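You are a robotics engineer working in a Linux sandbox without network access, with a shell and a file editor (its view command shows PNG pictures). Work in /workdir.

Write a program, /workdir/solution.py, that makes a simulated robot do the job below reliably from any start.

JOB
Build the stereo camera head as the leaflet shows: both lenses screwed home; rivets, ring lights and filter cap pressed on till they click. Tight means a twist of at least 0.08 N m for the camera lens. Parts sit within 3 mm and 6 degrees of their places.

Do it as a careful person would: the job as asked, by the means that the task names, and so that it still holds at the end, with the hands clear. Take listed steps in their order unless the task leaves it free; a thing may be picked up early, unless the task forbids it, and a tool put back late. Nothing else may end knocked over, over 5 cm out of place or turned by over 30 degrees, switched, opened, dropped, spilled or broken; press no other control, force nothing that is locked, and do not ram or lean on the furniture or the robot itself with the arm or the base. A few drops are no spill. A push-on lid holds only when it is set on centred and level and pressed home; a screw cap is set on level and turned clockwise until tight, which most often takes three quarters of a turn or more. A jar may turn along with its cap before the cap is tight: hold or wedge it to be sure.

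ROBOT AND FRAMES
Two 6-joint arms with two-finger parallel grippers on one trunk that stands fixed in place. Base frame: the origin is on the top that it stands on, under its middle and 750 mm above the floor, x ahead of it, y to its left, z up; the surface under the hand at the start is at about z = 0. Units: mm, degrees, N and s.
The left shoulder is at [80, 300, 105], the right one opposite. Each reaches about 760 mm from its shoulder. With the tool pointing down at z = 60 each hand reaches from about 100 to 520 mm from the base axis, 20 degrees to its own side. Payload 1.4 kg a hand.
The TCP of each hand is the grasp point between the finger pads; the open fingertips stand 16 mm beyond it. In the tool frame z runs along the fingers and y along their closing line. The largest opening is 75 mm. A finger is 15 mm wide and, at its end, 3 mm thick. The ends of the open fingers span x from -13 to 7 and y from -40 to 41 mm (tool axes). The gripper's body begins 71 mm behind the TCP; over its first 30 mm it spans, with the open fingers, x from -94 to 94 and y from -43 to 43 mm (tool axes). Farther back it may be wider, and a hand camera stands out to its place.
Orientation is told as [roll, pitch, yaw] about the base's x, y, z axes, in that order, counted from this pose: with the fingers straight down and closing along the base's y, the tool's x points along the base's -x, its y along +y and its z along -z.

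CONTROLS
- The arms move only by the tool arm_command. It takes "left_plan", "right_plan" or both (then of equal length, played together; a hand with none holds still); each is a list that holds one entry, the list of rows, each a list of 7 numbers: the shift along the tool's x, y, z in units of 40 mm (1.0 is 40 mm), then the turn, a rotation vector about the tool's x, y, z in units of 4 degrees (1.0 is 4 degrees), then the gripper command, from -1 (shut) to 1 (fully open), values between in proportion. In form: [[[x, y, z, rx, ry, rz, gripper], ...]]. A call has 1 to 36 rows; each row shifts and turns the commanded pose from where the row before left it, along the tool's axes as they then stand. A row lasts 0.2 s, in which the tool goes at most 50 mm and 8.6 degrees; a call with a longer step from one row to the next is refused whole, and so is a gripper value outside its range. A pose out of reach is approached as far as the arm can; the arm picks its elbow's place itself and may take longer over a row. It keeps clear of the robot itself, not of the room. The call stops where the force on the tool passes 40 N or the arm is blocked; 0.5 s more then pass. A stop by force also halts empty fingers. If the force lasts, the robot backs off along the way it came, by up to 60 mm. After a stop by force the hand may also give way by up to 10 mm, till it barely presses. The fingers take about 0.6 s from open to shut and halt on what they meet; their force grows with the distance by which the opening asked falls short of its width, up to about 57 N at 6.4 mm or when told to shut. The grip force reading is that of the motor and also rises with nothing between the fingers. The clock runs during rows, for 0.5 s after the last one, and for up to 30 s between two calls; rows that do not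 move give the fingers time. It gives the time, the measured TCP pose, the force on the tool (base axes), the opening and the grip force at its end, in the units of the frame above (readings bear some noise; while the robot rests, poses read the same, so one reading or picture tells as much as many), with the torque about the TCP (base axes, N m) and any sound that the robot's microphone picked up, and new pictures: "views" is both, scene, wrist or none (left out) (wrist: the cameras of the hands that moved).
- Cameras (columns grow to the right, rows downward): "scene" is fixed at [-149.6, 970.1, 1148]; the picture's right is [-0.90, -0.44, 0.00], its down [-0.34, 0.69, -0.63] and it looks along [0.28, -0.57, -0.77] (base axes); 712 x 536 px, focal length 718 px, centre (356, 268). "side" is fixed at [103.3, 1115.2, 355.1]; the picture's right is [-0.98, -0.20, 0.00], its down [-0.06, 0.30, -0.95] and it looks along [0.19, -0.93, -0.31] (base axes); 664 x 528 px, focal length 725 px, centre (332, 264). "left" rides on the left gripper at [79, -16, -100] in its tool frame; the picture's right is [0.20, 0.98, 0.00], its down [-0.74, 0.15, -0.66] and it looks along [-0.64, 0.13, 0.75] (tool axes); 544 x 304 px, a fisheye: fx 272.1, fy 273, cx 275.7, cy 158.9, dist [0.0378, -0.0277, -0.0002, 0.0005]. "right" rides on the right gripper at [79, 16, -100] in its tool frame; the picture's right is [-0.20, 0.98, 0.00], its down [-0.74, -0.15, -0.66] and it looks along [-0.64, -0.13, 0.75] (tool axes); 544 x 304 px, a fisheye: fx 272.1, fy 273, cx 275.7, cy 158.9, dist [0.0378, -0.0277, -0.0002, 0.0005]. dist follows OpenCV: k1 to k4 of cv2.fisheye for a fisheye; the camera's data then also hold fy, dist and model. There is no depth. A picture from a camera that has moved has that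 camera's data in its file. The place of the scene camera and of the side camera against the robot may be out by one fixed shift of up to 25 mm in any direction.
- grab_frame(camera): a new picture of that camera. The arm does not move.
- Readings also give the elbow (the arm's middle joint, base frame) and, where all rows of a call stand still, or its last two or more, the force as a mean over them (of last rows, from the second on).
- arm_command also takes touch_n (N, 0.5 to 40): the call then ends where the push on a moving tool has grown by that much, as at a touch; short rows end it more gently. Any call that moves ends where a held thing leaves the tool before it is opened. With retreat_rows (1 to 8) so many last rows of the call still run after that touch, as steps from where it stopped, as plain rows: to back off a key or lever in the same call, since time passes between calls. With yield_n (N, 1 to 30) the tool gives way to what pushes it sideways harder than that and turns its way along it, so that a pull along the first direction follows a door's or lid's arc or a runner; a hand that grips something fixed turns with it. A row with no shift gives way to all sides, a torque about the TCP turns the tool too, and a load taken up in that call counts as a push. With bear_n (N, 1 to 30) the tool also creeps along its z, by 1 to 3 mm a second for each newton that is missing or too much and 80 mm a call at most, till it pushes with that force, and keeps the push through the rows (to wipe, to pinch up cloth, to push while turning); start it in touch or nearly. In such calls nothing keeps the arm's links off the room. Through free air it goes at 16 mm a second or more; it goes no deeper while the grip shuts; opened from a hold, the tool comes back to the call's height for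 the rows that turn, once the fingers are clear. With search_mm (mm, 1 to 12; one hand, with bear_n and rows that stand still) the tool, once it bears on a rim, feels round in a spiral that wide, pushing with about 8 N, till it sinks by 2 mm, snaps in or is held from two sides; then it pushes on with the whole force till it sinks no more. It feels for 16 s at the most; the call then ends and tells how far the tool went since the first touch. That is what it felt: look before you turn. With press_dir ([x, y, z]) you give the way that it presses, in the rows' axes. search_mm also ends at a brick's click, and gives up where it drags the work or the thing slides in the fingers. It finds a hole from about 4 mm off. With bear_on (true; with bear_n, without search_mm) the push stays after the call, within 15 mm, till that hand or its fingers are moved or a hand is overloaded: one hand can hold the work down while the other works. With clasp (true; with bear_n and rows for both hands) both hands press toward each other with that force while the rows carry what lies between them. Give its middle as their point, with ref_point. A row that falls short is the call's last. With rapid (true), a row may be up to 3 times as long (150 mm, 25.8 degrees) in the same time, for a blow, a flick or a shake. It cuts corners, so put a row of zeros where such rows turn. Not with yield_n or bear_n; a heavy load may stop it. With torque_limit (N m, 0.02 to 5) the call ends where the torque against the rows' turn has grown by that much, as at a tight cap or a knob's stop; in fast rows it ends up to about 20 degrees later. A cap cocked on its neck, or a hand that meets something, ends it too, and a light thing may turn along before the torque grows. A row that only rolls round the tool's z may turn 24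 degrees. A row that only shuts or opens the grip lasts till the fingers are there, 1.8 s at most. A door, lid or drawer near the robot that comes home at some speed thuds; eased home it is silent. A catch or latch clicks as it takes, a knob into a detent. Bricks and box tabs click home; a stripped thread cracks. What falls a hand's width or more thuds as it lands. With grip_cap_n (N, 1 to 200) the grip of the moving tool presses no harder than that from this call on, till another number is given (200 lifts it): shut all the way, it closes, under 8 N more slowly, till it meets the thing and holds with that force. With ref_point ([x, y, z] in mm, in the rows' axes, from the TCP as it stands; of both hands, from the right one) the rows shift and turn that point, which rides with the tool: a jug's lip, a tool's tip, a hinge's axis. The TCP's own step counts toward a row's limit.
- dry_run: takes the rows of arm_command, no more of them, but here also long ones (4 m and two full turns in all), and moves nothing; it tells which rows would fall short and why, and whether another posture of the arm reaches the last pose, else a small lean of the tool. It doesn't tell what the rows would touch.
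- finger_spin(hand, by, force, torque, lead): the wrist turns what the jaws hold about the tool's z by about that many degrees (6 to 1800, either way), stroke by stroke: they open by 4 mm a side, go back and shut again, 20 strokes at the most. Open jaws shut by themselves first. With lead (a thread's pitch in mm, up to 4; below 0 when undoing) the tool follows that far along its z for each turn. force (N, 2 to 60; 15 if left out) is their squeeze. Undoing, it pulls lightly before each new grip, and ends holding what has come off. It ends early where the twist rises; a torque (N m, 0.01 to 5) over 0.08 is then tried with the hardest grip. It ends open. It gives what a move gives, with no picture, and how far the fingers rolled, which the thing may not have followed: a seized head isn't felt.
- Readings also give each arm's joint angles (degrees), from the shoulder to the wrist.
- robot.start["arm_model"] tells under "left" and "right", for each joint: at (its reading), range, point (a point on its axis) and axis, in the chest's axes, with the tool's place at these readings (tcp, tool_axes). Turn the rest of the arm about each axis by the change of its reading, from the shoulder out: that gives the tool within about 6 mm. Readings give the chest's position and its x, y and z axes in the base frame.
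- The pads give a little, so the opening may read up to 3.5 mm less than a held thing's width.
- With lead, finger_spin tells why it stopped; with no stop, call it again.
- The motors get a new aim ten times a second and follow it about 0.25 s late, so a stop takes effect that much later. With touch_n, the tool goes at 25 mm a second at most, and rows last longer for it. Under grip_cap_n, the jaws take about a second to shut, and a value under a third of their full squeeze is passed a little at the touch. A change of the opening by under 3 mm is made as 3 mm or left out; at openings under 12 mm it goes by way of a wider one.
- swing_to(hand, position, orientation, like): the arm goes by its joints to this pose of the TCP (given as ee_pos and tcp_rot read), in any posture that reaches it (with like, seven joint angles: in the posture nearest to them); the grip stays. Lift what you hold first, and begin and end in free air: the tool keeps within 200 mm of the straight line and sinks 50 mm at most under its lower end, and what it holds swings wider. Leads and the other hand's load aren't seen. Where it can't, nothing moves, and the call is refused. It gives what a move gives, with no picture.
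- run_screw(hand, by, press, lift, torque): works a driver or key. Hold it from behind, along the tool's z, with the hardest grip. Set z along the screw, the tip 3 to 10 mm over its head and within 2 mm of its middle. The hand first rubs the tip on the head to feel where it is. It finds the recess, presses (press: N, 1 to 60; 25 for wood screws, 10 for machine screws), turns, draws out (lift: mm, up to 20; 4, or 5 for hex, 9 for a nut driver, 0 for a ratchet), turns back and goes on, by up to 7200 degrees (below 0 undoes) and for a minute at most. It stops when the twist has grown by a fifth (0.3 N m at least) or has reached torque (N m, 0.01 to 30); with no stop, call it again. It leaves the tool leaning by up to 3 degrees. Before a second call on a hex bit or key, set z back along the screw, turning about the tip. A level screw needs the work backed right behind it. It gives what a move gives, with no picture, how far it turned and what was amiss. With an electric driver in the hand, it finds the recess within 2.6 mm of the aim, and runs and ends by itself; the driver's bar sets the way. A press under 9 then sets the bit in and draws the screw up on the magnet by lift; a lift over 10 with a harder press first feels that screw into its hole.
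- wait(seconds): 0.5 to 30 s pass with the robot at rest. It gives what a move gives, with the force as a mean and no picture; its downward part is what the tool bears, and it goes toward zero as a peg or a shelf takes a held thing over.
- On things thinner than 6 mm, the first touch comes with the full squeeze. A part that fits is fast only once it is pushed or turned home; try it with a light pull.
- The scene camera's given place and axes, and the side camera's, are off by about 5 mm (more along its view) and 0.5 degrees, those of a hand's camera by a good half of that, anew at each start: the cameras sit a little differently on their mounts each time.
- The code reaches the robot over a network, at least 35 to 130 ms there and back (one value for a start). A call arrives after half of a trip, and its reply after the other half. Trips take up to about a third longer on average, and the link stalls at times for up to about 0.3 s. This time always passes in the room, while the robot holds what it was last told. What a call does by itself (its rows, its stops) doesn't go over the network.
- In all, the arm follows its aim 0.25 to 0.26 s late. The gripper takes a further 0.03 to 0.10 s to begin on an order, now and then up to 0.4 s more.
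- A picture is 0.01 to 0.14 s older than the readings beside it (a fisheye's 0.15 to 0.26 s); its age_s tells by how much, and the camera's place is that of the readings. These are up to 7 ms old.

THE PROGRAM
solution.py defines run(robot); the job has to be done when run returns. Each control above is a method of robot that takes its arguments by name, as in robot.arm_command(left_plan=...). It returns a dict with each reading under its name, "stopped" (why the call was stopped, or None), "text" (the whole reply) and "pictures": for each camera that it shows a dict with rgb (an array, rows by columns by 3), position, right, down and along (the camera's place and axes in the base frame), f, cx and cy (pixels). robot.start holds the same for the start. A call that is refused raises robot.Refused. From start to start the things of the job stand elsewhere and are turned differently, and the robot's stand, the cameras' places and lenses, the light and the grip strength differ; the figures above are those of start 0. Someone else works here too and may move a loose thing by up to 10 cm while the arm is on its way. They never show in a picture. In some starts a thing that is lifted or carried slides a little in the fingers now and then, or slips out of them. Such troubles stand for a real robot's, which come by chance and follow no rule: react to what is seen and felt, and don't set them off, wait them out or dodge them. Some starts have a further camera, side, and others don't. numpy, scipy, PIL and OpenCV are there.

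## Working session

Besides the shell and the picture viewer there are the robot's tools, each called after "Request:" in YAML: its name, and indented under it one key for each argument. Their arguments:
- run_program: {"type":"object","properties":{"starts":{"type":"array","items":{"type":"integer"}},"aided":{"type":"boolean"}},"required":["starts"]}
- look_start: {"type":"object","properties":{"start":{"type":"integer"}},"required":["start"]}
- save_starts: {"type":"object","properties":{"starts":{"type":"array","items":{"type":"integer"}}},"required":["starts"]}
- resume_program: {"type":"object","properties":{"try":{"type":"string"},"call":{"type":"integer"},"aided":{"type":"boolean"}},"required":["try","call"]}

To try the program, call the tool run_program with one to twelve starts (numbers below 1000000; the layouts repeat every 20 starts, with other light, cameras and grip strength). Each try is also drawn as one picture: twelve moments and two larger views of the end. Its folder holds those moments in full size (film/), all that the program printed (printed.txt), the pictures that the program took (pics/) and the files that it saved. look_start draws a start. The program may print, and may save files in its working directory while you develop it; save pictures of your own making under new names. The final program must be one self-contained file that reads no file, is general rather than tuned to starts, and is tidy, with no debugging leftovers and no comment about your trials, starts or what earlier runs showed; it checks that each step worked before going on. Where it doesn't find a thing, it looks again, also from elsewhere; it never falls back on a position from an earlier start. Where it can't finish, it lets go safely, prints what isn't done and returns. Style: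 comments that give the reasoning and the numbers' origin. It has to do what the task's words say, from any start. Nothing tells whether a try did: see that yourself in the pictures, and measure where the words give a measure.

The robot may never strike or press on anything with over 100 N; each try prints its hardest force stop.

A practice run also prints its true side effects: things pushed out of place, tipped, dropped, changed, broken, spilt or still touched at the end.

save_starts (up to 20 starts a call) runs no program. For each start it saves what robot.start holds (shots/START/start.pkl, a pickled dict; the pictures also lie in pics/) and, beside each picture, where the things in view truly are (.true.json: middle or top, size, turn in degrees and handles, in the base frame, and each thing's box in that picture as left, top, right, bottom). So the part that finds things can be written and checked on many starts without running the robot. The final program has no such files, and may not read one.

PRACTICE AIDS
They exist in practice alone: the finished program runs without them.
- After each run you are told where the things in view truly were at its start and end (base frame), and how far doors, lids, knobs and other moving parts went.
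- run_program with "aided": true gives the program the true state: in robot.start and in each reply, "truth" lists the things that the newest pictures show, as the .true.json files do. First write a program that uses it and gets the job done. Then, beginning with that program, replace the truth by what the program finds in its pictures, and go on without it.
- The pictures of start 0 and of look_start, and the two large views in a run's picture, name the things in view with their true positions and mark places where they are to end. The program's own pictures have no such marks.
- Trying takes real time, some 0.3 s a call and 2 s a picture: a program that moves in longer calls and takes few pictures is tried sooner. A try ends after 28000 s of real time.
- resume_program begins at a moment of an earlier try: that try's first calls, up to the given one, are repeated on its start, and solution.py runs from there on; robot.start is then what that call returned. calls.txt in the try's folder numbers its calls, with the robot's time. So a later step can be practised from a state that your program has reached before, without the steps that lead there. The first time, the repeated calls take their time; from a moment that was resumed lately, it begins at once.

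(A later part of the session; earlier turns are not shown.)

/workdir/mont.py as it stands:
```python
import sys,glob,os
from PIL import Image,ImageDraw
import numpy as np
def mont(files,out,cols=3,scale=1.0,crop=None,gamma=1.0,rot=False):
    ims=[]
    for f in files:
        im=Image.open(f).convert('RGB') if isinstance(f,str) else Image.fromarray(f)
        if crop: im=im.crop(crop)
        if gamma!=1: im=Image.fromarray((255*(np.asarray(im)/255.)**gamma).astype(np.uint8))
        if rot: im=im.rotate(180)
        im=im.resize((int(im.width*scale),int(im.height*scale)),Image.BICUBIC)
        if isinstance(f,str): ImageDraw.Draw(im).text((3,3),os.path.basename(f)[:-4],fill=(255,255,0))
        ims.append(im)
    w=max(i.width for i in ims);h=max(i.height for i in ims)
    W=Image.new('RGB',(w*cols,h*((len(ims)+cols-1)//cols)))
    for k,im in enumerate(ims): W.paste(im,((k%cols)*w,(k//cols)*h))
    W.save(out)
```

```bash
cd /workdir && python dev/pp.py 0.62 4 032_start84:396-580; cat dev/pp.py; cat src/k_*.py 2>/dev/null | head -5; ls src
```

```text
['396', '398', '401', '404', '407', '414', '419', '423', '427', '432', '436', '446', '453', '456', '459', '461', '464', '467', '470', '474', '479', '483', '487', '493', '498', '506', '514', '519', '521', '525', '528', '531', '537', '542', '549', '554', '560', '566', '572', '577']
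# usage: pp.py scale cols run:lo-hi ...   (raw pictures of a run)
import glob,sys
sys.path.insert(0,'/workdir')
from mont import mont
fs=[]
for a in sys.argv[3:]:
    r,ns=a.split(':')
    al=sorted(f for f in glob.glob(f'/workdir/runs/{r}/pics/*.png') if 'left' in f or 'right' in f)
    for n in ns.split(','):
        lo,hi=(n.split('-')*2)[:2]; fs+=[f for f in al if int(lo)<=int(f.split('/')[-1].split('_')[0])<=int(hi)]
mont(fs,'/workdir/tmp/a.png',int(sys.argv[2]),float(sys.argv[1])); print([f.split('/')[-1].split('_')[0] for f in fs])
a_geom.py
b_shape.py
c_view.py
d_parts.py
e_belief.py
f_arm.py
g_watch.py
h_hands.py
i_job.py
```

View /workdir/tmp/a.png

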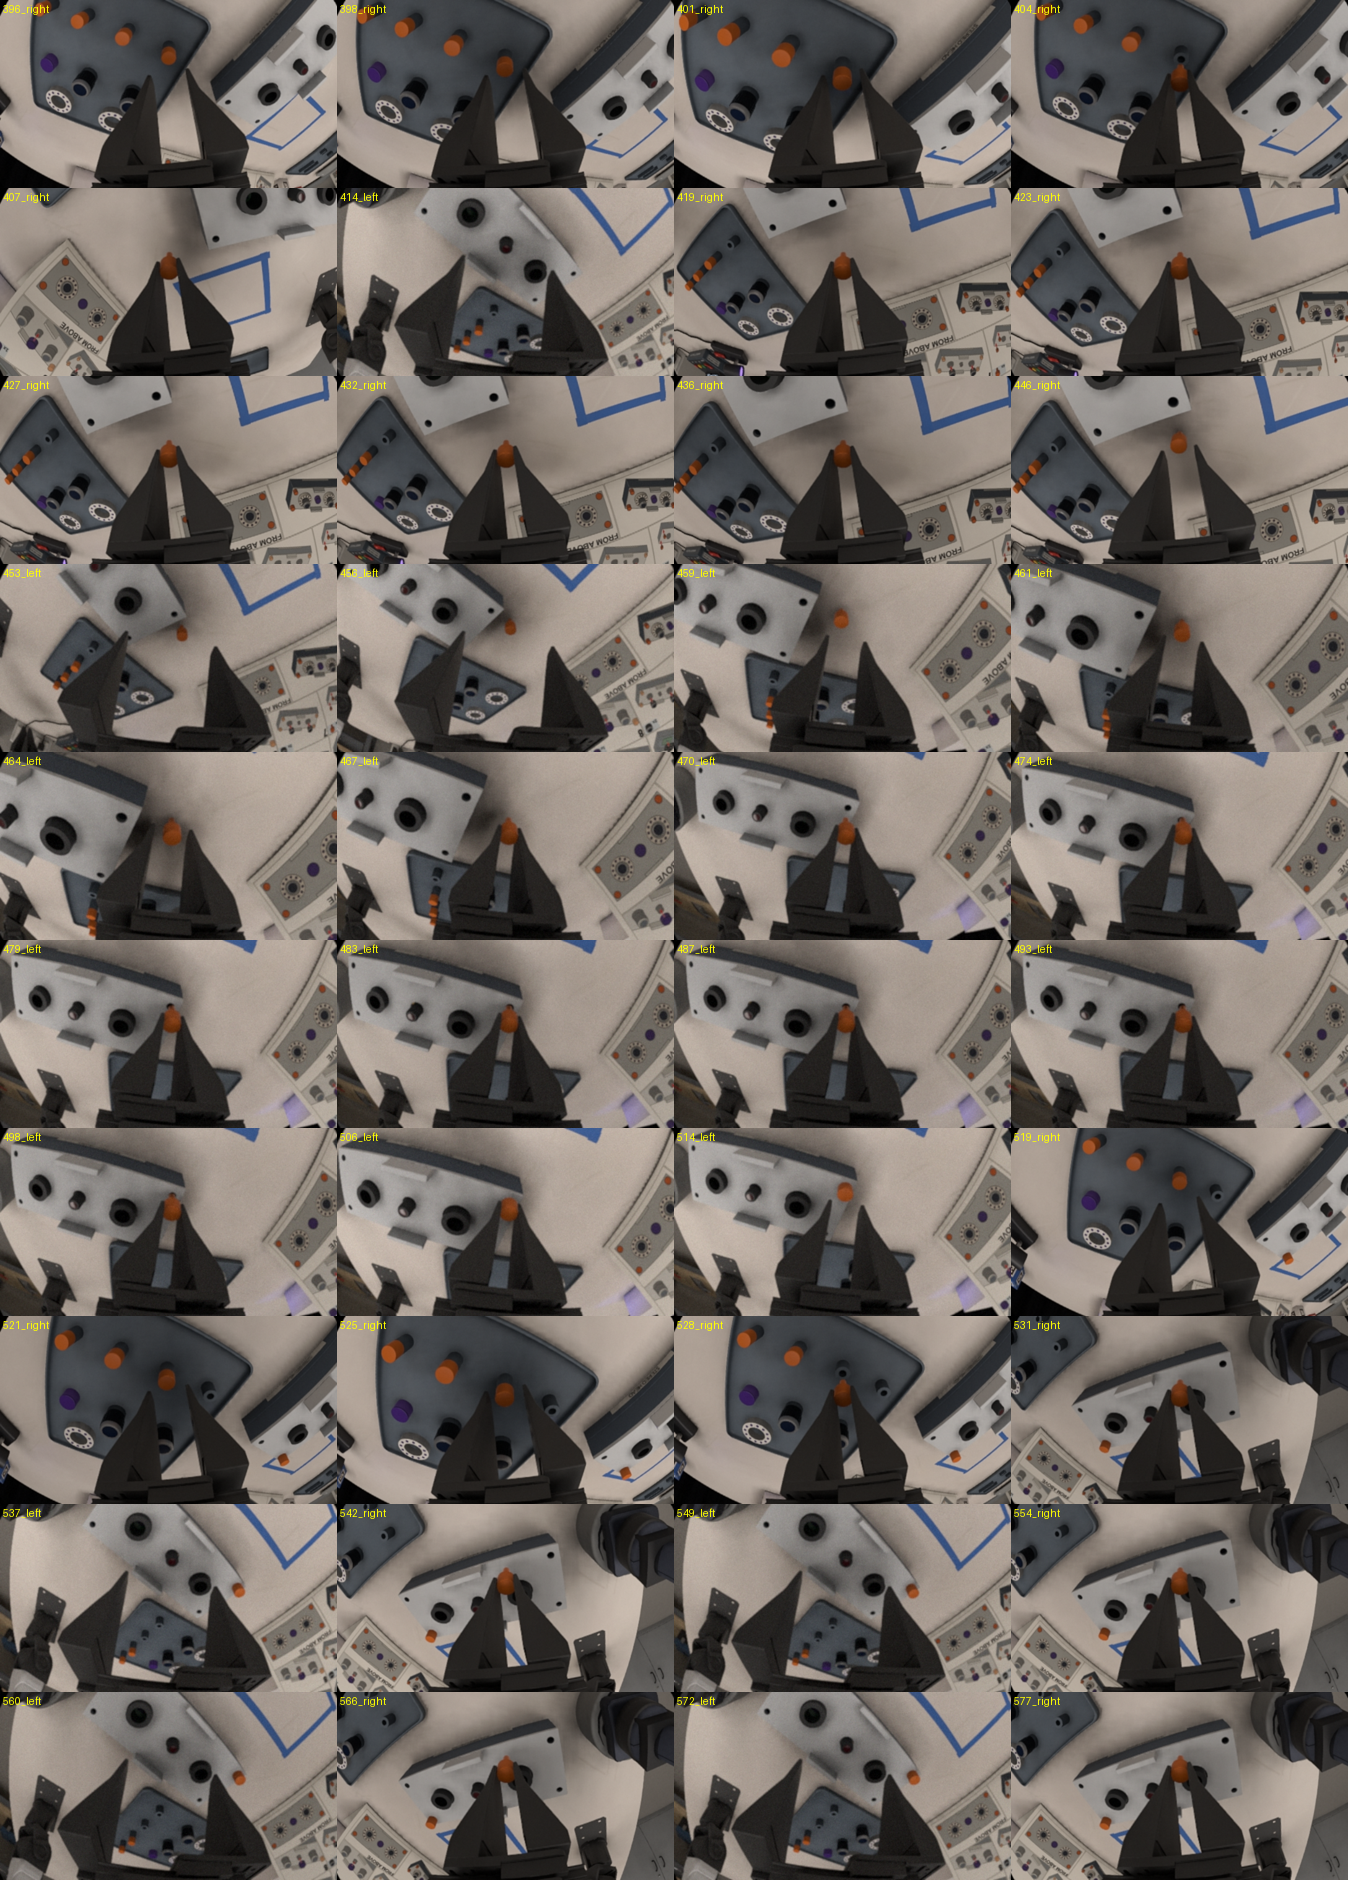

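```bash
cd /workdir && ./build.sh dev dev/x9.py && cat dev/x9.py dev/hooks.py && cat src/e_belief.py && sed -n 200,400p src/g_watch.py
```

```text
class X(Job):
    def inspect(s,arm,step):
        try: Job.inspect(s,arm,step)
        finally:
            if 'truth' in arm.robot.start and (step.kind is PLATE or step is s.steps[9] or step is s.steps[-1]): truth_log(arm.robot,s,arm.side)
def run(robot):
    robot=Spy(robot); job=X(robot)
    try:
        job.prepare(); job.assemble(); log('ALL DONE'); print('ALL DONE')
    except Setback as why:
        log(traceback.format_exc()); print('Giving up:',why); job.give_up()
    except Exception: log(traceback.format_exc()); print('CRASH')


import pickle, time, io, sys, traceback, os
np.set_printoptions(precision=2,suppress=True,linewidth=200)
os.makedirs('o',exist_ok=True); _T0=time.time(); _LOG=open('log.txt','w'); _S=dict(calls=0,clock=0,pic=0)
def log(*a):
    print('%4d %5.0f'%(_S['calls'],_S['clock']),*[('%.2f'%x if isinstance(x,float) else x) for x in a],file=_LOG,flush=True)
class Spy:
    def __init__(s,robot): s._r=robot; s.start=robot.start; s.Refused=robot.Refused
    def __getattr__(s,name):
        f=getattr(s._r,name)
        def call(**kw):
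            try: r=f(**kw)
            finally: _S['calls']+=1
            _S['clock']=r.get('clock',_S['clock'])
            extra=[l for l in r['text'].split('\n') if l and not l.startswith(('left_','right_','clock','chest','left joints','right joints','taken','picture'))]
            if name!='grab_frame' and (extra or r.get('stopped')): log('  !!',name,r.get('stopped') or '','|'.join(extra)[:400])
            return r
        return call
def snap(job,arm,view,things):
    view.camera=arm.camera; s=2
    im=cv2.resize((255*(view.rgb[:270]/255)**0.65).astype(np.uint8),None,fx=s,fy=s,interpolation=cv2.INTER_CUBIC)
    for t in things:
        p,tg,w=view.outline(t.body,t.pose,[(o.body,o.pose) for o in job.things if o is not t and o.known and norm(o.pose[:3,3]-t.pose[:3,3])<160])
        if len(p):
            u=((view.project(apply(t.pose,p[:,1::2].reshape(-1,3)))+0.5)*s-0.5).round().astype(int); u=u[u[:,1]<im.shape[0]]
            u=u[(u>=0).all(1)&(u[:,0]<im.shape[1])]; im[u[:,1],u[:,0]]=(0,255,0) if t.holder is arm else (255,0,0)
    os.makedirs('o',exist_ok=True); cv2.imwrite('o/%04d.jpg'%_S['calls'],im[...,::-1],[1,92])
    pickle.dump(dict(side=arm.side,camera=view.camera,mount=arm.mount,width=arm.width,things=[(t.kind.name,t.pose,t.holder is arm,t in things) for t in job.things if t.known],white=view.white),open('o/%04d.pkl'%_S['calls'],'wb'))
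def _named():
    return {k:v for k,v in globals().items() if isinstance(v,(type,Kind)) and getattr(v,'__module__',None)==Kind.__module__}
def checkpoint(job,tag):
    names={id(v):k for k,v in _named().items()}; names.update({id(getattr(v,a)):k+'.'+a for k,v in _named().items() if isinstance(v,Kind) for a in ('body','stowed')})
    class P(pickle.Pickler):
        def persistent_id(s,o): return 'robot' if isinstance(o,Spy) else names.get(id(o))
    d={k:v for k,v in job.__dict__.items() if k!='steps'}
    P(open('o/state_%d.pkl'%_S['calls'],'wb')).dump((d,[(s.part,s.turned,s.done,s.entered,s.fast,s.wound) for s in job.steps],dict(_S))); log('STATE',tag,[s.done for s in job.steps].count(True),'wall',time.time()-_T0,'cpu',time.process_time())
def restore(robot,path,Job=None):
    Job=Job or globals()['Job']
    class U(pickle.Unpickler):
        def persistent_load(s,k): return robot if k=='robot' else eval(k)
    d,steps,S=U(open(path,'rb')).load(); _S.update(S)
    job=Job.__new__(Job); init=Bench.__init__; Bench.__init__=lambda s,r:s.__dict__.update(d); job.__init__(robot); Bench.__init__=init
    for s,x in zip(job.steps,steps): s.part,s.turned,s.done,s.entered,s.fast,s.wound=x
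    for t in job.things:
        if not hasattr(t,'seated'): t.seated=t in job.fitted()

    job.begun=True
    return job

def truth_log(robot,job,side):
    L=list(robot.grab_frame(camera='scene').get('truth') or [])+list(robot.grab_frame(camera=side).get('truth') or [])
    H=[t for t in L if t['name']=='camera housing']
    if not H: return
    T=flat(*H[0]['centre'][:2],0,H[0]['yaw']); done=set()
    for t in L:
        p=apply(inv(T),t['centre'])
        if abs(p[0])<110 and abs(p[1])<50 and (t['name'],tuple(t['centre'])) not in done:
            done.add((t['name'],tuple(t['centre']))); log('TRUTH',t['name'],p.round(1),t['foot_top_z'],t['tilt'],t['yaw'])


# ---------------------------------------------------------------------------------------------
# What is believed of the room: one Kalman filter holds the poses of the things and the errors
# of the arms' readings. Every fit of a thing in a hand camera's picture corrects both.
# ---------------------------------------------------------------------------------------------

class Thing:
    """A part. local is its pose in the room, or in the frame of the tool or housing that holds it."""

    def __init__(self, kind):
        self.kind, self.body, self.local, self.holder, self.slot = kind, kind.stowed, np.eye(4), None, None
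        self.known = False      # whether it is taken to be at that pose
        self.sure = False       # whether a second picture has borne that out
        self.seated = False     # whether it sits in its place in the housing
        self.last_seen = None   # where, before it went missing
        self.home = None        # where to put it back
        self.arm = None         # the arm that has handled it
        self.failed = []        # grasps that didn't work

    @property
    def pose(self):
        return self.holder.pose @ self.local if self.holder else self.local

    def correct(self, twist):
        self.local = moved(self.local, twist)


def lever(offset):
    """Turns a twist about one point into the twist about another that lies at this offset."""
    x, y, z = np.radians(offset)
    A = np.eye(6)
    A[:3, 3:] = [[0, z, -y], [-z, 0, x], [y, -x, 0]]
    return A


def both(R):
    """Turns the axes of a twist."""
    return np.kron(np.eye(2), R)


class Belief:
    def __init__(self):
        self.members, self.covariance = [], np.zeros((0, 0))
        self.latched = False    # whether the last sound was a catch taking, not one letting go again

    def reset(self, member, doubt):
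        """Know this much of an arm or a thing, and nothing of its ties to the others."""
        if member.slot is None:
            member.slot = slice(len(self.covariance), len(self.covariance) + len(doubt))
            self.members.append(member)
            self.covariance = np.pad(self.covariance, (0, len(doubt)))
        self.covariance[member.slot], self.covariance[:, member.slot] = 0, 0
        self.loosen(member, doubt)

    def loosen(self, member, doubt):
        self.covariance[member.slot, member.slot] += doubt

    def fade(self, member, keep, doubt):
        """Keep only a share of what is known; the rest falls back to the given doubt."""
        self.covariance[member.slot] *= keep[:, None]
        self.covariance[:, member.slot] *= keep
        self.loosen(member, doubt * (1 - keep ** 2))

    def link(self, arm, thing):
        """How the thing's pose, as the arm's camera sees it, hangs on the filter's state."""
        H = np.zeros((6, len(self.covariance)))
        H[:, thing.slot] = both(thing.holder.pose[:3, :3]) if thing.holder else np.eye(6)
        if isinstance(thing.holder, Thing):
            H[:, thing.holder.slot] = lever(thing.pose[:3, 3] - thing.holder.pose[:3, 3])
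        if thing.holder is not arm:
            H[:, arm.slot] = -lever(thing.pose[:3, 3] - arm.pose[:3, 3]) @ arm.error_slopes()
        return H

    def doubt(self, arm, thing):
        H = self.link(arm, thing)
        return H @ self.covariance @ H.T + spread(0.1, 0.1, 0.05, 0.05)

    def learn(self, arm, thing, fit):
        # However many edges agree, blur and the model's own faults leave 0.1 mm, and a quarter
        # of a pixel in the apparent size, which tells the distance and the tilt.
        sight = fit.pose[:3, 3] - arm.camera[:3, 3]
        slant = 0.1 + 10 / thing.kind.size
        floor = spread(0.1, 0.1, slant, slant)
        floor[:3, :3] += np.outer(sight, sight) * (0.25 * norm(sight) / (272 * thing.kind.size)) ** 2
        H, P = self.link(arm, thing), self.covariance
        gain = P @ H.T @ np.linalg.inv(np.eye(6) + fit.information @ (H @ P @ H.T + floor))
        change = gain @ (fit.information @ gap(thing.pose, fit.pose) + fit.pull)
        P = P - gain @ fit.information @ H @ P
        self.covariance = (P + P.T) / 2
        for member in self.members:
            member.correct(change[member.slot])
        """Whether another of its kind is there already, or the robot's feet and clamps, which are black too."""
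        return (any(t.known and norm(t.pose[:2, 3] - T[:2, 3]) < 0.7 * kind.size for t in self.all(kind))
                or np.linalg.norm(self.feet[:, :2] - T[:2, 3], axis=1).min() < 90 or T[0, 3] < 50)

    def observe(self, arm, *things, seek=()):
        """Take a picture, fit these things, and look for those to seek that are missing.
        Tells for each thing what sight() made of it."""
        view, seen = arm.look(), dict.fromkeys(things)
        for thing in seen:
            if thing.known and not thing.seated and (thing.holder is not self.housing or self.housing.known):
                seen[thing] = self.sight(arm, view, thing)
            if seen[thing] is False and thing.holder is None and thing in seek:
                self.lose(thing)
        for kind, _ in KIT:
            missing = [thing for thing in seek if thing.kind is kind and not thing.known]
            if missing:
                self.discover(arm, view, missing)
        if self.housing.known and not arm.held:
            view.camera = arm.camera
            self.ground.note(view, [(t.body, t.pose) for t in self.things if t.known and t.kind.size > 100])
        snap(self, arm, view, [t for t in self.things if t.known] if seek else things)  # DEV
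        return seen

    def lookout(self, arm, radius, bearing, twist=0):
        """A pose from which the hand camera shows the table from about 70 mm inside this radius to 100 mm outside."""
        x, y = arm.base + radius * turn((0, 0, bearing))[:2, 0]
        T = tool_down((x, y, np.interp(radius, (240, 330), (135, 120))), bearing + twist)
        return flat(x=-arm.overhang(T)) @ T

    def lookouts(self, arm, arcs=ARCS, twist=0):
        return [self.lookout(arm, radius, -np.sign(arm.base[1]) * bearing, twist)
                for radius, bearings in arcs for bearing in bearings]

    def facing(self, arm, point, twist=0):
        """The lookout that has a point of the table between the open fingers."""
        radius, bearing = norm(point - arm.base), arm.bearing(flat(*point))
        return self.lookout(arm, np.clip(radius, 150, 370), np.clip(bearing, -80, 80), twist)

    def survey(self, arm, poses, seek, enough=lambda: False):
        """Look for things from one pose after another, until enough() holds."""
        for T in poses:
            if enough():
                break
            self.clear_way(arm)
            arm.opening = arm.opening if arm.held else WIDEST
            try:
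                arm.travel(T)
            except Setback as why:  # DEV
                log('lookout', T[:3, 3], why)  # DEV
                continue  # DEV
            except Setback:     # the robot's own body may rule a pose out
                continue
            self.observe(arm, *self.things, seek=seek)

    def confirm(self, thing):
        """The leaflet shows the parts too, but a drawing doesn't look right from a second place."""
        if thing.known and not thing.sure:
            arm = self.arm_for(thing)
            poses = [self.facing(arm, thing.pose[:2, 3], twist) for twist in (-20, 25)]
            self.survey(arm, poses, [], lambda: thing.sure)
            thing.known = thing.sure
            log('CONFIRM', thing.kind.name, thing.sure)  # DEV
        return thing.sure

    def find(self, thing):
        """Make sure where a thing is. If it is missing, look first round where it was last, then all over
        the table, and also with the fingers, which hide much, turned aside."""
        if self.confirm(thing):
            return
        others = [t for t in self.all(thing.kind) if t is not thing]
        places = [thing.last_seen] + [t.pose if t.home is None else t.home for t in others if t.known]
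        hint = next((T[:2, 3] for T in places if T is not None), np.array([300.0, 0]))
        poses = [(arm, T) for arm in self.arms for T in self.lookouts(arm) + self.lookouts(arm, twist=50)]
        arm = min(self.arms, key=lambda a: norm(a.base - hint))
        # Changing arms takes long, so each has its turn near the hint, and then farther off.
        poses.sort(key=lambda p: (norm(p[1][:2, 3] - hint) > 160, p[0] is not arm, norm(p[1][:2, 3] - hint)))
        for arm, T in [(arm, self.facing(arm, hint))] + poses:
            self.survey(arm, [T], [thing] + others)
            if self.confirm(thing):
                return
        raise Setback(f"no {thing.kind.name} to be found")

    def clear_way(self, arm):
        """The arms keep each other off by some 250 mm, so the idle one waits out at its side."""
        for other in self.arms:
            if other is not arm:
                other.park()
```

Request:
run_program:
  starts: [84]

```text
start 84: the program ran to its end; ended at 1317 s after 770 calls; force stops 0; side effects: none; picture: runs/033_start84/film.png
truly, at the start (base frame, mm): camera housing middle [261.0, 246.0, 21.0], turned 173.0 degrees; dot projector middle [235.0, 589.0, 25.0], turned -87.0 degrees; face plate middle [390.0, 528.0, 28.0], turned -87.0 degrees; sensor board middle [298.0, 569.0, 18.0], turned -87.0 degrees; lens mount middle [238.0, 525.0, 17.0], turned -87.0 degrees; sensor board middle [302.0, 479.0, 18.0], turned -87.0 degrees; lens mount middle [241.0, 460.0, 17.0], turned -87.0 degrees; push rivet middle [261.0, -116.0, 21.0], turned -90.0 degrees; push rivet middle [261.0, -166.0, 21.0], turned -90.0 degrees; push rivet middle [262.0, -216.0, 21.0], turned -90.0 degrees; push rivet middle [262.0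, -266.0, 21.0], turned -90.0 degrees; camera lens middle [343.0, -131.0, 22.0], turned -90.0 degrees; camera lens middle [343.0, -197.0, 22.0], turned -90.0 degrees; ring light middle [409.0, -142.0, 10.0], turned -90.0 degrees; ring light middle [410.0, -238.0, 10.0], turned -90.0 degrees; filter cap middle [344.0, -259.0, 12.0], turned -90.0 degrees
truly, at the end (base frame, mm): camera housing middle [184.0, 11.0, 21.0], turned 172.0 degrees; dot projector middle [185.0, 11.0, 39.0], turned 83.0 degrees; face plate middle [185.0, 11.0, 52.0], turned 172.0 degrees; sensor board middle [234.0, 5.0, 28.0], turned 173.0 degrees; lens mount middle [234.0, 4.0, 42.0], turned 172.0 degrees; sensor board middle [135.0, 18.0, 28.0], turned 171.0 degrees; lens mount middle [135.0, 18.0, 42.0], turned 171.0 degrees; push rivet middle [278.0, 32.0, 44.0], turned -71.0 degrees; push rivet middle [90.0, -9.0, 44.0], turned -38.0 degrees; push rivet middle [99.0, 56.0, 44.0], turned 7.0 degrees; push rivet middle [270.0, -33.0, 44.0], turned -40.0 degrees; camera lens middle [135.0, 18.0, 65.0], turned -68.0 degrees; camera lens middle [234.0, 4.0, 65.0], turned -53.0 degrees; ring light middle [135.0, 18.0, 52.0], turned -99.0 degrees; ring light middle [234.0, 4.0, 52.0], turned -115.0 degrees; filter cap middle [185.0, 11.0, 54.0], turned -23.0 degrees
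ALL DONE
```

```bash
cd /workdir && grep -n "STATE\|SETBACK\|LOST\|FOUND" runs/033_start84/log.txt | cut -c1-150 | head -60; sed -n 1,54p src/g_watch.py
```

```text
7:  20    30 FOUND housing [279.48 244.33  -0.01] -7.44 0.01
15:  23    34 FOUND sensor board [329.07 487.24   9.89] 14.34 19.73
17:  23    34 FOUND lens mount [263.78 459.54   3.93] 92.75 0.06
23:  26    38 FOUND face plate [415.08 529.42  20.65] 93.68 1.22
26:  26    38 FOUND lens mount [261.84 528.48   4.04] 93.29 0.08
36:  29    43 FOUND sensor board [319.78 577.36  16.59] 93.36 0.71
38:  29    43 FOUND dot projector [255.88 597.96   4.05] -0.25 0.05
61:  52    79 FOUND rivet [ 265.16 -246.17    5.99] -0.00 0.01
63:  52    79 FOUND rivet [ 262.41 -202.27    5.97] 0.00 0.04
65:  52    79 FOUND rivet [ 255.9  -102.78    5.99] 0.00 0.02
67:  52    79 FOUND rivet [ 258.84 -154.      5.98] 0.00 0.04
73:  55    82 FOUND ring light [ 398.36 -233.25    4.03] -0.00 0.05
75:  55    82 FOUND filter cap [ 333.55 -255.      3.94] 0.00 0.02
77:  55    82 FOUND lens [ 332.66 -193.22    5.96] -0.00 0.04
79:  55    82 FOUND lens [ 331.23 -127.16    5.98] -0.00 0.05
89:  58    86 FOUND ring light [ 396.62 -137.86    4.05] 0.00 0.06
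113: 107   151 STATE before 0 wall 290.68 cpu 12.88
143: 123   179 STATE over 0 wall 339.67 cpu 14.82
155: 134   195 STATE before 1 wall 366.47 cpu 15.50
173: 146   212 FOUND sensor board [326.15 483.82  14.68] 93.08 1.63
206: 166   242 STATE over 1 wall 445.88 cpu 19.11
230: 180   263 STATE before 2 wall 499.36 cpu 20.28
253: 194   288 STATE over 2 wall 550.65 cpu 21.83
286: 211   316 STATE before 3 wall 614.64 cpu 23.39
304: 224   338 STATE over 3 wall 652.92 cpu 24.95
328: 234   352 STATE before 4 wall 681.54 cpu 25.97
348: 249   382 STATE over 4 wall 731.62 cpu 27.38
375: 258   394 STATE before 5 wall 759.88 cpu 28.50
401: 275   425 STATE over 5 wall 813.43 cpu 29.81
460: 304   472 STATE before 6 wall 966.97 cpu 31.85
484: 319   496 STATE over 6 wall 1015.05 cpu 34.35
506: 341   534 LOST rivet [306.37  31.96  31.84]
507: 341   534 SETBACK the rivet doesn't sit right
517: 347   547 FOUND rivet [351.13  19.08  -3.02] -0.01 1.37
570: 363   567 STATE over 6 wall 1146.67 cpu 39.18
628: 386   607 STATE before 7 wall 1223.04 cpu 40.97
693: 404   636 STATE over 7 wall 1267.24 cpu 43.93
745: 421   664 STATE before 8 wall 1332.71 cpu 45.75
775: 435   685 STATE over 8 wall 1365.13 cpu 46.81
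857: 466   738 STATE before 9 wall 1462.45 cpu 49.33
885: 479   756 STATE over 9 wall 1492.29 cpu 50.43
945: 497   785 STATE before 10 wall 1556.67 cpu 52.03
980: 510   804 STATE over 10 wall 1586.52 cpu 53.06
1064: 579   962 STATE before 11 wall 2025.07 cpu 55.77
1091: 593   980 STATE over 11 wall 2063.06 cpu 56.85
1164: 654  1126 STATE before 12 wall 2476.92 cpu 59.31
1195: 670  1150 STATE over 12 wall 2519.96 cpu 60.35
1265: 685  1174 STATE before 13 wall 2575.46 cpu 62.06
1294: 699  1195 STATE over 13 wall 2604.14 cpu 63.02
1408: 729  1248 STATE before 14 wall 2752.40 cpu 65.71
1437: 745  1271 STATE over 14 wall 2794.62 cpu 66.71


# ---------------------------------------------------------------------------------------------
# Finding the things, and keeping track of them.
# ---------------------------------------------------------------------------------------------

KIT = [(HOUSING, 1), (PLATE, 1), (BOARD, 2), (PROJECTOR, 1), (MOUNT, 2), (RING, 2), (CAP, 1),
       (RIVET, 4), (LENS, 2)]     # large things come first: they show up the arm's errors best
POOR, FAIR, GOOD = 0.43, 0.57, 0.6      # shares of edges: a right fit has 0.5 to 0.9, a wrong one mostly under 0.4
# Lookouts: how far from the arm's base, and at which bearings toward the other arm.
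ARCS = [(240, (72, 45, 15, -15, -45, -68)), (150, (-78, -42, -5, 32, 70)), (330, (-60, -35, -10, 20, 45, 68))]


class Ground:
    """A map of what is dark on the table: the trays, and whatever else is there."""

    def __init__(self):
        self.cells = np.stack(np.meshgrid(np.arange(40, 420, 5.0), np.arange(-620, 620, 5.0), [4.0]), -1)[:, :, 0]
        self.votes = np.zeros(self.cells.shape[:2], np.float32)

    def note(self, view, others):
        points = self.cells.reshape(-1, 3)
        shown = view.shows(points, others) & (np.linalg.norm(points - view.camera[:3, 3], axis=1) < 400)
        dark = view.colour(["slate", "black"])[view.at(view.project(points))]
        self.votes += (shown * (2 * dark - 1)).reshape(self.votes.shape)

    def blocked(self):
        """The dark cells, without specks."""
        return self.cells[cv2.morphologyEx(np.uint8(self.votes > 0), cv2.MORPH_OPEN, np.ones((3, 3), np.uint8)) > 0]


class Bench:
    """The two arms and the things on the table."""

    def __init__(self, robot):
        self.belief, self.ground = Belief(), Ground()
        self.arms = [Arm(robot, side, self.belief) for side in ("left", "right")]
        self.things = [Thing(kind) for kind, count in KIT for _ in range(count)]
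        for thing in self.things:
            self.belief.reset(thing, np.eye(6))
        self.housing, self.plate = self.all(HOUSING)[0], self.all(PLATE)[0]
        self.feet = np.array([(0, 0, 0)] + [(*arm.base, 0) for arm in self.arms])   # of the pole and the arms

    def all(self, kind):
        return [thing for thing in self.things if thing.kind is kind]

    def arm_for(self, thing):
        return min(self.arms, key=lambda arm: norm(arm.base - thing.pose[:2, 3]))

    def near(self, point, radius):
        return [t for t in self.things if t.known and norm(t.pose[:2, 3] - point[:2]) < radius + norm(t.kind.half)]

    def contents(self, thing):
        """The parts that are seated in a thing, the largest first."""
```

```bash
cd /workdir && cat src/f_arm.py
```

```text
# ---------------------------------------------------------------------------------------------
# The arms. Paths are planned in joint angles, so that each joint's friction can be allowed for.
# ---------------------------------------------------------------------------------------------

JOINTS = [0, 1, 3, 4, 5, 6]     # the third of the seven readings stands for no joint
STICK = np.array([0.25, 0.8, 0.45, 0.53, 0.53, 0.4])     # degrees by which a moving joint trails its aim
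# Errors of the readings: six joint zeros (degrees), the tool's length, and a rest of play and
# bending (a twist) that is new in every posture.
ERRORS = np.diag(np.square([1.2, 1.5, 1.5, 3.5, 2.5, 1.5, 4.0, 0.8, 0.8, 0.8, 0.25, 0.25, 0.25]))
STIFFNESS = np.array([80.0, 80, 80, 10, 10, 10])       # N m per radian, from pushes on the table
CLEAR = 108.0           # height of the TCP on its way: a held part then passes over the tallest thing
RACK_ROW = 256          # below this row a hand camera sees only its own gripper
WIDEST = 75.0
HAND = np.array([(x, y, -86) for x in (-94, 0, 100) for y in (-43, 43)])    # outline of body and camera
# The leaflet stands loose between the trays: its foot beyond this x and within these y, leaning back this much.
STAND_X, STAND_Y, STAND_LEAN = 360, 480, 0.45


class Setback(Exception):
    """A step did not work out."""


class Chain:
    """An arm's kinematics as its readings have it."""

    def __init__(self, start, side):
        model, chest = start["arm_model"][side], np.array(start["chest position"])
        self.at, self.range = np.array(model["at"])[JOINTS], np.array(model["range"])[JOINTS]
        self.points = np.array(model["point"])[JOINTS] + chest
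        self.axes = np.array(model["axis"], float)[JOINTS]
        self.axes /= np.linalg.norm(self.axes, axis=1, keepdims=True)
        axes = Rotation.from_matrix(np.array(model["tool_axes"]).T).as_matrix()
        self.tool = frame(np.array(model["tcp"]) + chest, axes)

    def forward(self, q):
        """The tool's pose, and its twist for a degree of each joint."""
        T, axes, points = np.eye(4), [], []
        for axis, point, angle in zip(self.axes, self.points, q - self.at):
            axes.append(T[:3, :3] @ axis)
            points.append(apply(T, point))
            R = turn(axis * angle)
            T = T @ frame(point - R @ point, R)
        T = T @ self.tool
        return T, np.vstack([np.radians(np.cross(axes, T[:3, 3] - np.array(points))).T, np.transpose(axes)])

    def solve(self, T, q):
        """The joint angles near q that give this pose, or None."""
        q = np.array(q, float)
        for _ in range(40):
            now, slopes = self.forward(q)
            miss = gap(now, T)
            if np.abs(miss).max() < 2e-3:
                return np.r_[q[:5], wrap(q[5])]
            step = np.linalg.solve(slopes.T @ slopes + 1e-4 * np.eye(6), slopes.T @ miss)
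            q += step * min(1, 20 / np.abs(step).max())
        return None

    def room(self, q):
        """Degrees to the nearest joint stop."""
        return -90.0 if q is None else min((q - self.range[:, 0]).min(), (self.range[:, 1] - q).min())


class Arm:
    """q is what the joints read, aim the pose last commanded; pose is where the tool truly is."""

    def __init__(self, robot, side, belief):
        self.robot, self.side, self.belief, self.slot = robot, side, belief, None
        self.chain = Chain(robot.start, side)
        self.base = self.chain.points[0, :2]
        self.errors, self.q = np.zeros(13), self.chain.at
        belief.reset(self, ERRORS)
        self.take(robot.start)
        self.aim, self.aim_known, self.last_look = self.reading, False, self.reading
        self.stick, self.sag, self.way = STICK.copy(), np.zeros(6), np.zeros(6)
        self.opening, self.held, self.grasp, self.parked = WIDEST, None, None, False
        self.force, self.unpinned = np.zeros(3), 0      # calls since the aim was last set outright
        picture = robot.start["pictures"][side]
        self.mount, self.cast = inv(self.reading) @ View(picture).camera, np.ones(3)

    # -- where the tool is

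    def take(self, reply):
        turned = Rotation.from_euler("xyz", reply[self.side + "_tcp_rot"], degrees=True).as_matrix()
        self.reply, self.reading = reply, frame(reply[self.side + "_ee_pos"], turned @ FINGERS_DOWN)
        self.q = self.chain.solve(self.reading, np.array(reply[self.side + "_joint angles"])[JOINTS])
        self.width = reply[self.side + "_grip_width"]
        for sound in re.findall(r"\b(snap|click|pop)", reply["text"]):
            self.belief.latched = sound != "pop"
        self.pose = self.place(self.q)

    def place(self, q):
        return moved(self.chain.forward(q + self.errors[:6])[0] @ frame((0, 0, self.errors[6])), self.errors[7:])

    def joints(self, T, near=None):
        """What the joints must read for the tool to be truly at T; None if nothing will do."""
        if near is None:
            q = np.array([0.0, 10, 100, 70, 90, 0])
            ahead = self.chain.forward(q)[1][5]     # which way the first and last joints turn the tool
            q[0], q[5] = self.bearing(T) * ahead[0], self.twist(T) * ahead[5]
        else:
            q = near + self.errors[:6]
        q = self.chain.solve(moved(T, -self.errors[7:]) @ frame((0, 0, -self.errors[6])), q)
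        return None if q is None else q - self.errors[:6]

    def bearing(self, T):
        return math.degrees(math.atan2(T[1, 3] - self.base[1], T[0, 3] - self.base[0]))

    def twist(self, T):
        """About how far the last joint is turned with the tool at T."""
        return wrap(yaw_of(T) - self.bearing(T))

    def room(self, T):
        return self.chain.room(self.joints(T))

    def error_slopes(self):
        return np.c_[self.chain.forward(self.q + self.errors[:6])[1], np.r_[self.pose[:3, 2], 0, 0, 0], np.eye(6)]

    def correct(self, change):
        self.errors = self.errors + change
        self.pose = self.place(self.q)

    @property
    def camera(self):
        return self.pose @ self.mount

    def look(self, fingers=False):
        """A new picture. The farther the arm has come, the less its last play and bending hold."""
        way = gap(self.last_look, self.reading)
        keep = np.r_[np.ones(7), np.full(6, 0.85 * math.exp(-(norm(way[:3]) + 2 * norm(way[3:])) / 150))]
        self.belief.fade(self, keep, ERRORS)
        self.correct(self.errors * (keep - 1))
        self.last_look = self.reading
        view = View(self.robot.grab_frame(camera=self.side)["pictures"][self.side], self.camera)
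        view.blind[RACK_ROW:] = True
        if not fingers:
            view.mask(Fingers(self.width, 0.8).hulls, inv(self.mount))
            view.white = self.cast * view.white.mean()
        return view

    def find_mount(self):
        """The camera sits some mm off its told place; the open fingers in its picture tell how."""
        view = self.look(fingers=True)
        fit = search(view, Fingers(self.width), self.pose, spread(2.5, 2.5, 0.3, 0.3))
        self.cast = view.white / view.white.mean()      # it stays, and this picture is mostly table
        log('mount', fit.share, gap(self.mount, inv(fit.pose) @ self.camera))  # DEV
        if fit.share > 0.55:
            self.mount = inv(fit.pose) @ self.camera
        return fit.share > 0.55

    # -- moving

    def command(self, rows, **options):
        """Send rows of shift and turn (mm, degrees), each with the opening (mm)."""
        plan = (np.array(rows) / [40, 40, 40, 4, 4, 4, WIDEST / 2] - [0, 0, 0, 0, 0, 0, 1]).tolist()
        try:
            self.take(self.robot.arm_command(**{self.side + "_plan": [plan]}, **options))
        except self.robot.Refused as why:
            self.forget_aim()
            raise Setback(f"the {self.side} arm refused to move: {why}")
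        self.parked, self.unpinned = False, self.unpinned + 1
        if self.reply["stopped"] or "out of reach" in self.reply["text"]:
            self.forget_aim()
        return self.reply

    def forget_aim(self):
        self.aim, self.aim_known, self.way, self.force = self.reading, False, np.zeros(6), np.zeros(3)
        self.stick, self.sag = STICK.copy(), np.zeros(6)

    def still(self, count):
        return [np.r_[np.zeros(6), self.opening]] * count

    def give(self, q, force):
        """Degrees by which the soft joints' aims must lead for the held part to exert this force."""
        T, slopes = self.chain.forward(q)
        point = T[:3, :3] @ self.held.local[:3, 3] if self.held else np.zeros(3)
        return np.degrees(np.degrees(lever(point) @ slopes)[:3].T @ force / 1000 / STIFFNESS)

    def play(self, path, free=True, rest=2, force=None, **options):
        """Run through joint angles, a row each, leading every joint by what it will trail.
        In free air the miss at the end teaches how much that is. Meanwhile the force on the
        surroundings (N) goes over to the one given, and stays."""
        rows, last = [], self.q
        forces = np.linspace(self.force, self.force if force is None else force, len(path) + 1)[1:]
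        for q, self.force in zip(path, forces):
            self.way = np.clip(self.way + (q - last) / 0.25, -1, 1)
            lead = self.sag + self.way * self.stick + self.give(q, self.force)
            aim = self.chain.forward(np.clip(q + lead, *(self.chain.range + [0.3, -0.3]).T))[0]
            step = gap(self.aim, aim)
            count = math.ceil(max(norm(step[:3]) / 48, norm(step[3:]) / 8.4, 1))    # the limits of a row
            start = self.aim
            for k in range(1, count + 1):
                aim = moved(start, step * k / count)
                change = inv(self.aim) @ aim
                rows.append(np.r_[change[:3, 3], turn_of(change[:3, :3]), self.opening])
                self.aim = aim
            last = q
        rows += self.still(rest)
        for first in range(0, len(rows), 36):
            if self.command(rows[first:first + 36], **options)["stopped"]:
                if free:
                    raise Setback(f"the {self.side} arm was stopped: {self.reply['stopped']}")
                return
        if free and np.abs(last - self.q).max() > 4:
            self.forget_aim()
            raise Setback(f"the {self.side} arm fell short")
        if free and np.abs(last - self.q).max() < 1.0:
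            miss = (last - self.q) * (np.abs(self.way) == 1)
            self.sag = np.clip(0.95 * self.sag + 0.35 * miss, -0.5, 0.5)
            self.stick = np.clip(self.stick + 0.2 * miss * self.way, 0.5 * STICK, 1.75 * STICK)
        elif free:      # it has met something, or has learned wrongly from an earlier touch
            self.sag, self.stick = self.sag / 2, (self.stick + STICK) / 2

    def line(self, T, speed=120.0, start=None):
        """Joint angles to T that start and end softly, and take a held part straight (speed in mm/s)."""
        q = self.q if start is None else start
        ride = self.held.local if self.held else np.eye(4)
        origin = self.place(q) @ ride
        way, path = gap(origin, T @ ride), []
        count = math.ceil(max(norm(way[:3]) / speed, norm(way[3:]) / 25, 0.2) / 0.2)
        for k in range(1, count + 1):
            q = self.joints(moved(origin, way * (1 - math.cos(math.pi * k / count)) / 2) @ inv(ride), q)
            if self.chain.room(q) < 0:
                raise Setback(f"the {self.side} arm can't reach {T[:3, 3].round()}")
            path.append(q)
        return path

    def sweep(self, q, start, bend=0.0):
        """Joint angles from start to q, all joints together, off the straight way by bend in the middle."""
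        way = gap(self.place(start), self.place(q))
        count = math.ceil(max(norm(way[:3]) / 28, np.abs(q - start).max() / 6, norm(way[3:]) / 5, 1))
        shares = (1 - np.cos(np.pi * np.arange(1, count + 1) / count)) / 2
        return [start + (q - start) * s + bend * 4 * s * (1 - s) for s in shares]

    def outward(self, T):
        """The axis about which the fingers at T swing away from the arm's base."""
        return turn((0, 0, self.bearing(T))) @ [0, -1.0, 0]

    def leaning(self, T):
        """T, or where the wrist's stop forbids it, T with the fingers swung outward."""
        for lean in range(0, 41, 4):
            leant = moved(T, np.r_[0, 0, 0, lean * self.outward(T)])
            if self.room(leant) > 2:
                return leant
        raise Setback(f"the {self.side} arm can't reach {T[:3, 3].round()}")

    def move(self, T, speed=120.0, **options):
        self.play(self.line(T, speed), **options)

    def dip_line(self):
        """How the held part and the joints go when the shoulder alone raises it by a mm."""
        way = (lever(self.held.pose[:3, 3] - self.pose[:3, 3]) @ self.chain.forward(self.q)[1])[:3, 1]
        return way / way[2], np.eye(6)[1] / way[2]

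    def push(self, force, rows=4):
        """Stay in place, and go over to exerting this force."""
        self.play([self.q] * rows, free=False, force=force)

    def rise(self):
        """Go straight up until nothing is in the way, and make sure of the commanded pose."""
        lacking = CLEAR - self.pose[2, 3]
        path = self.line(self.leaning(raised(self.pose, lacking))) if lacking > 3 else []
        if self.aim_known:
            return path
        self.play(path, free=False, rest=1)
        self.forget_aim()
        self.pin_aim()
        return []

    def overhang(self, T):
        """How far the hand at T, or what it holds, reaches into where the leaflet may stand."""
        points = HAND
        if self.held:
            points = np.r_[HAND, apply(self.held.local, self.held.kind.margin @ np.eye(2, 3))]
        x, y, z = apply(T, points).T
        return np.max(x - STAND_LEAN * z - STAND_X, where=np.abs(y) < STAND_Y, initial=0)

    def keep_in(self, path):
        """The same way between the same ends, but drawn back from the leaflet, by ramps of 10 mm a row."""
        poses, rows = [self.place(q) for q in path], np.arange(len(path))
        back = ([self.overhang(T) for T in poses] - 10 * np.abs(rows[:, None] - rows)).max(1)
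        inner = [self.joints(flat(x=-by) @ T, q) for by, T, q in zip(back, poses, path)]
        if any(self.chain.room(q) < -3 for q in inner):
            raise Setback(f"the {self.side} arm can't get past the leaflet")
        going = self.line(self.place(inner[0]), start=path[0]) if back[0] > 3 else []
        coming = self.line(poses[-1], start=inner[-1]) if back[-1] > 3 else []
        return going + inner[1:] + coming

    def travel(self, T):
        """Go to T over everything: up, across, and down."""
        over = self.leaning(raised(T, max(CLEAR - T[2, 3], 0)))
        path = self.rise()
        start, end = path[-1] if path else self.q, self.joints(over)
        bend = 0.0
        if abs(end[0] - start[0]) > 35:     # on a long swing the arm draws in to 250 mm from its base
            middle = self.place((start + end) / 2)
            out = middle[:2, 3] - self.base
            middle = tool_down((*(self.base + out * min(1, 250 / norm(out))), CLEAR + 8), yaw_of(middle))
            bend = self.joints(middle, (start + end) / 2) - (start + end) / 2
        path += self.keep_in([start] + self.sweep(end, start, bend))
        self.play(path + self.line(self.leaning(T), start=path[-1]))
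        self.pin_aim()

    def park(self):
        if not self.parked:
            outward = np.sign(self.base[1])
            self.travel(tool_down((*(self.base + [190, 130 * outward]), 130), 35 * outward))
            self.parked = True

    def pin_aim(self):
        """Rows are steps from a commanded pose that no reading tells, and that creeps by some
        0.4 mm on a long way. A swing to where it should be sets it outright."""
        angles = Rotation.from_matrix(self.aim[:3, :3] @ FINGERS_DOWN).as_euler("xyz", degrees=True)
        try:
            self.take(self.robot.swing_to(hand=self.side, position=self.aim[:3, 3].tolist(),
                                          orientation=angles.tolist()))
            self.aim_known, self.unpinned = True, 0
        except self.robot.Refused as why:  # DEV
            log('swing refused', why)  # DEV
        except self.robot.Refused:      # the reckoned aim then has to do, and the pictures correct it
            pass

    def run_up(self, q, point):
        """Joint angles about 9 mm over q, with every joint well outside its sticking band."""
        T = self.place(q)
        slopes = (lever(apply(T, point) - T[:3, 3]) @ self.chain.forward(q)[1])[:3]
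        random = np.random.default_rng(0)
        steps = random.uniform(1.1, 2.2, (3000, 6)) * random.choice([-1, 1], (3000, 6))
        steps[:, 1] = np.abs(steps[:, 1]) * np.sign(slopes[2, 1])   # the shoulder comes down last
        cost = np.linalg.norm((steps @ slopes.T - 9 * UP) * [1, 1, 0.5], axis=1)
        inside = ((q + steps > self.chain.range[:, 0] + 1) & (q + steps < self.chain.range[:, 1] - 1)).all(1)
        return steps[np.argmin(cost + 10 * ~inside)]

    def settle(self, T, points, within, tries=6):
        """Bring points of the tool to their places for the pose T. Sticking joints move in jerks of
        a mm or more, but after a soft run-up they land within about 0.35 mm: so try and try again."""
        q = self.joints(T, self.q)
        if self.chain.room(q) < 0:
            raise Setback(f"the {self.side} arm can't reach {T[:3, 3].round()}")
        back = self.run_up(q, np.mean(points, 0))
        for _ in range(tries):
            if self.unpinned > 12:
                self.move(self.place(q + back), free=False, rest=1)
                self.pin_aim()
            self.play(self.line(self.place(q + back)) + [q + back * (1 - k / 6) ** 2 for k in range(7)])
            miss = apply(self.pose, points) - apply(T, points)
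            if norm(miss[:, :2]) / math.sqrt(len(miss)) < within and abs(miss[:, 2].mean()) < 1.0:
                break

    def grip(self, opening, squeeze=200):
        self.opening = float(np.clip(opening, 0, WIDEST))
        self.command(self.still(3), grip_cap_n=squeeze)
```

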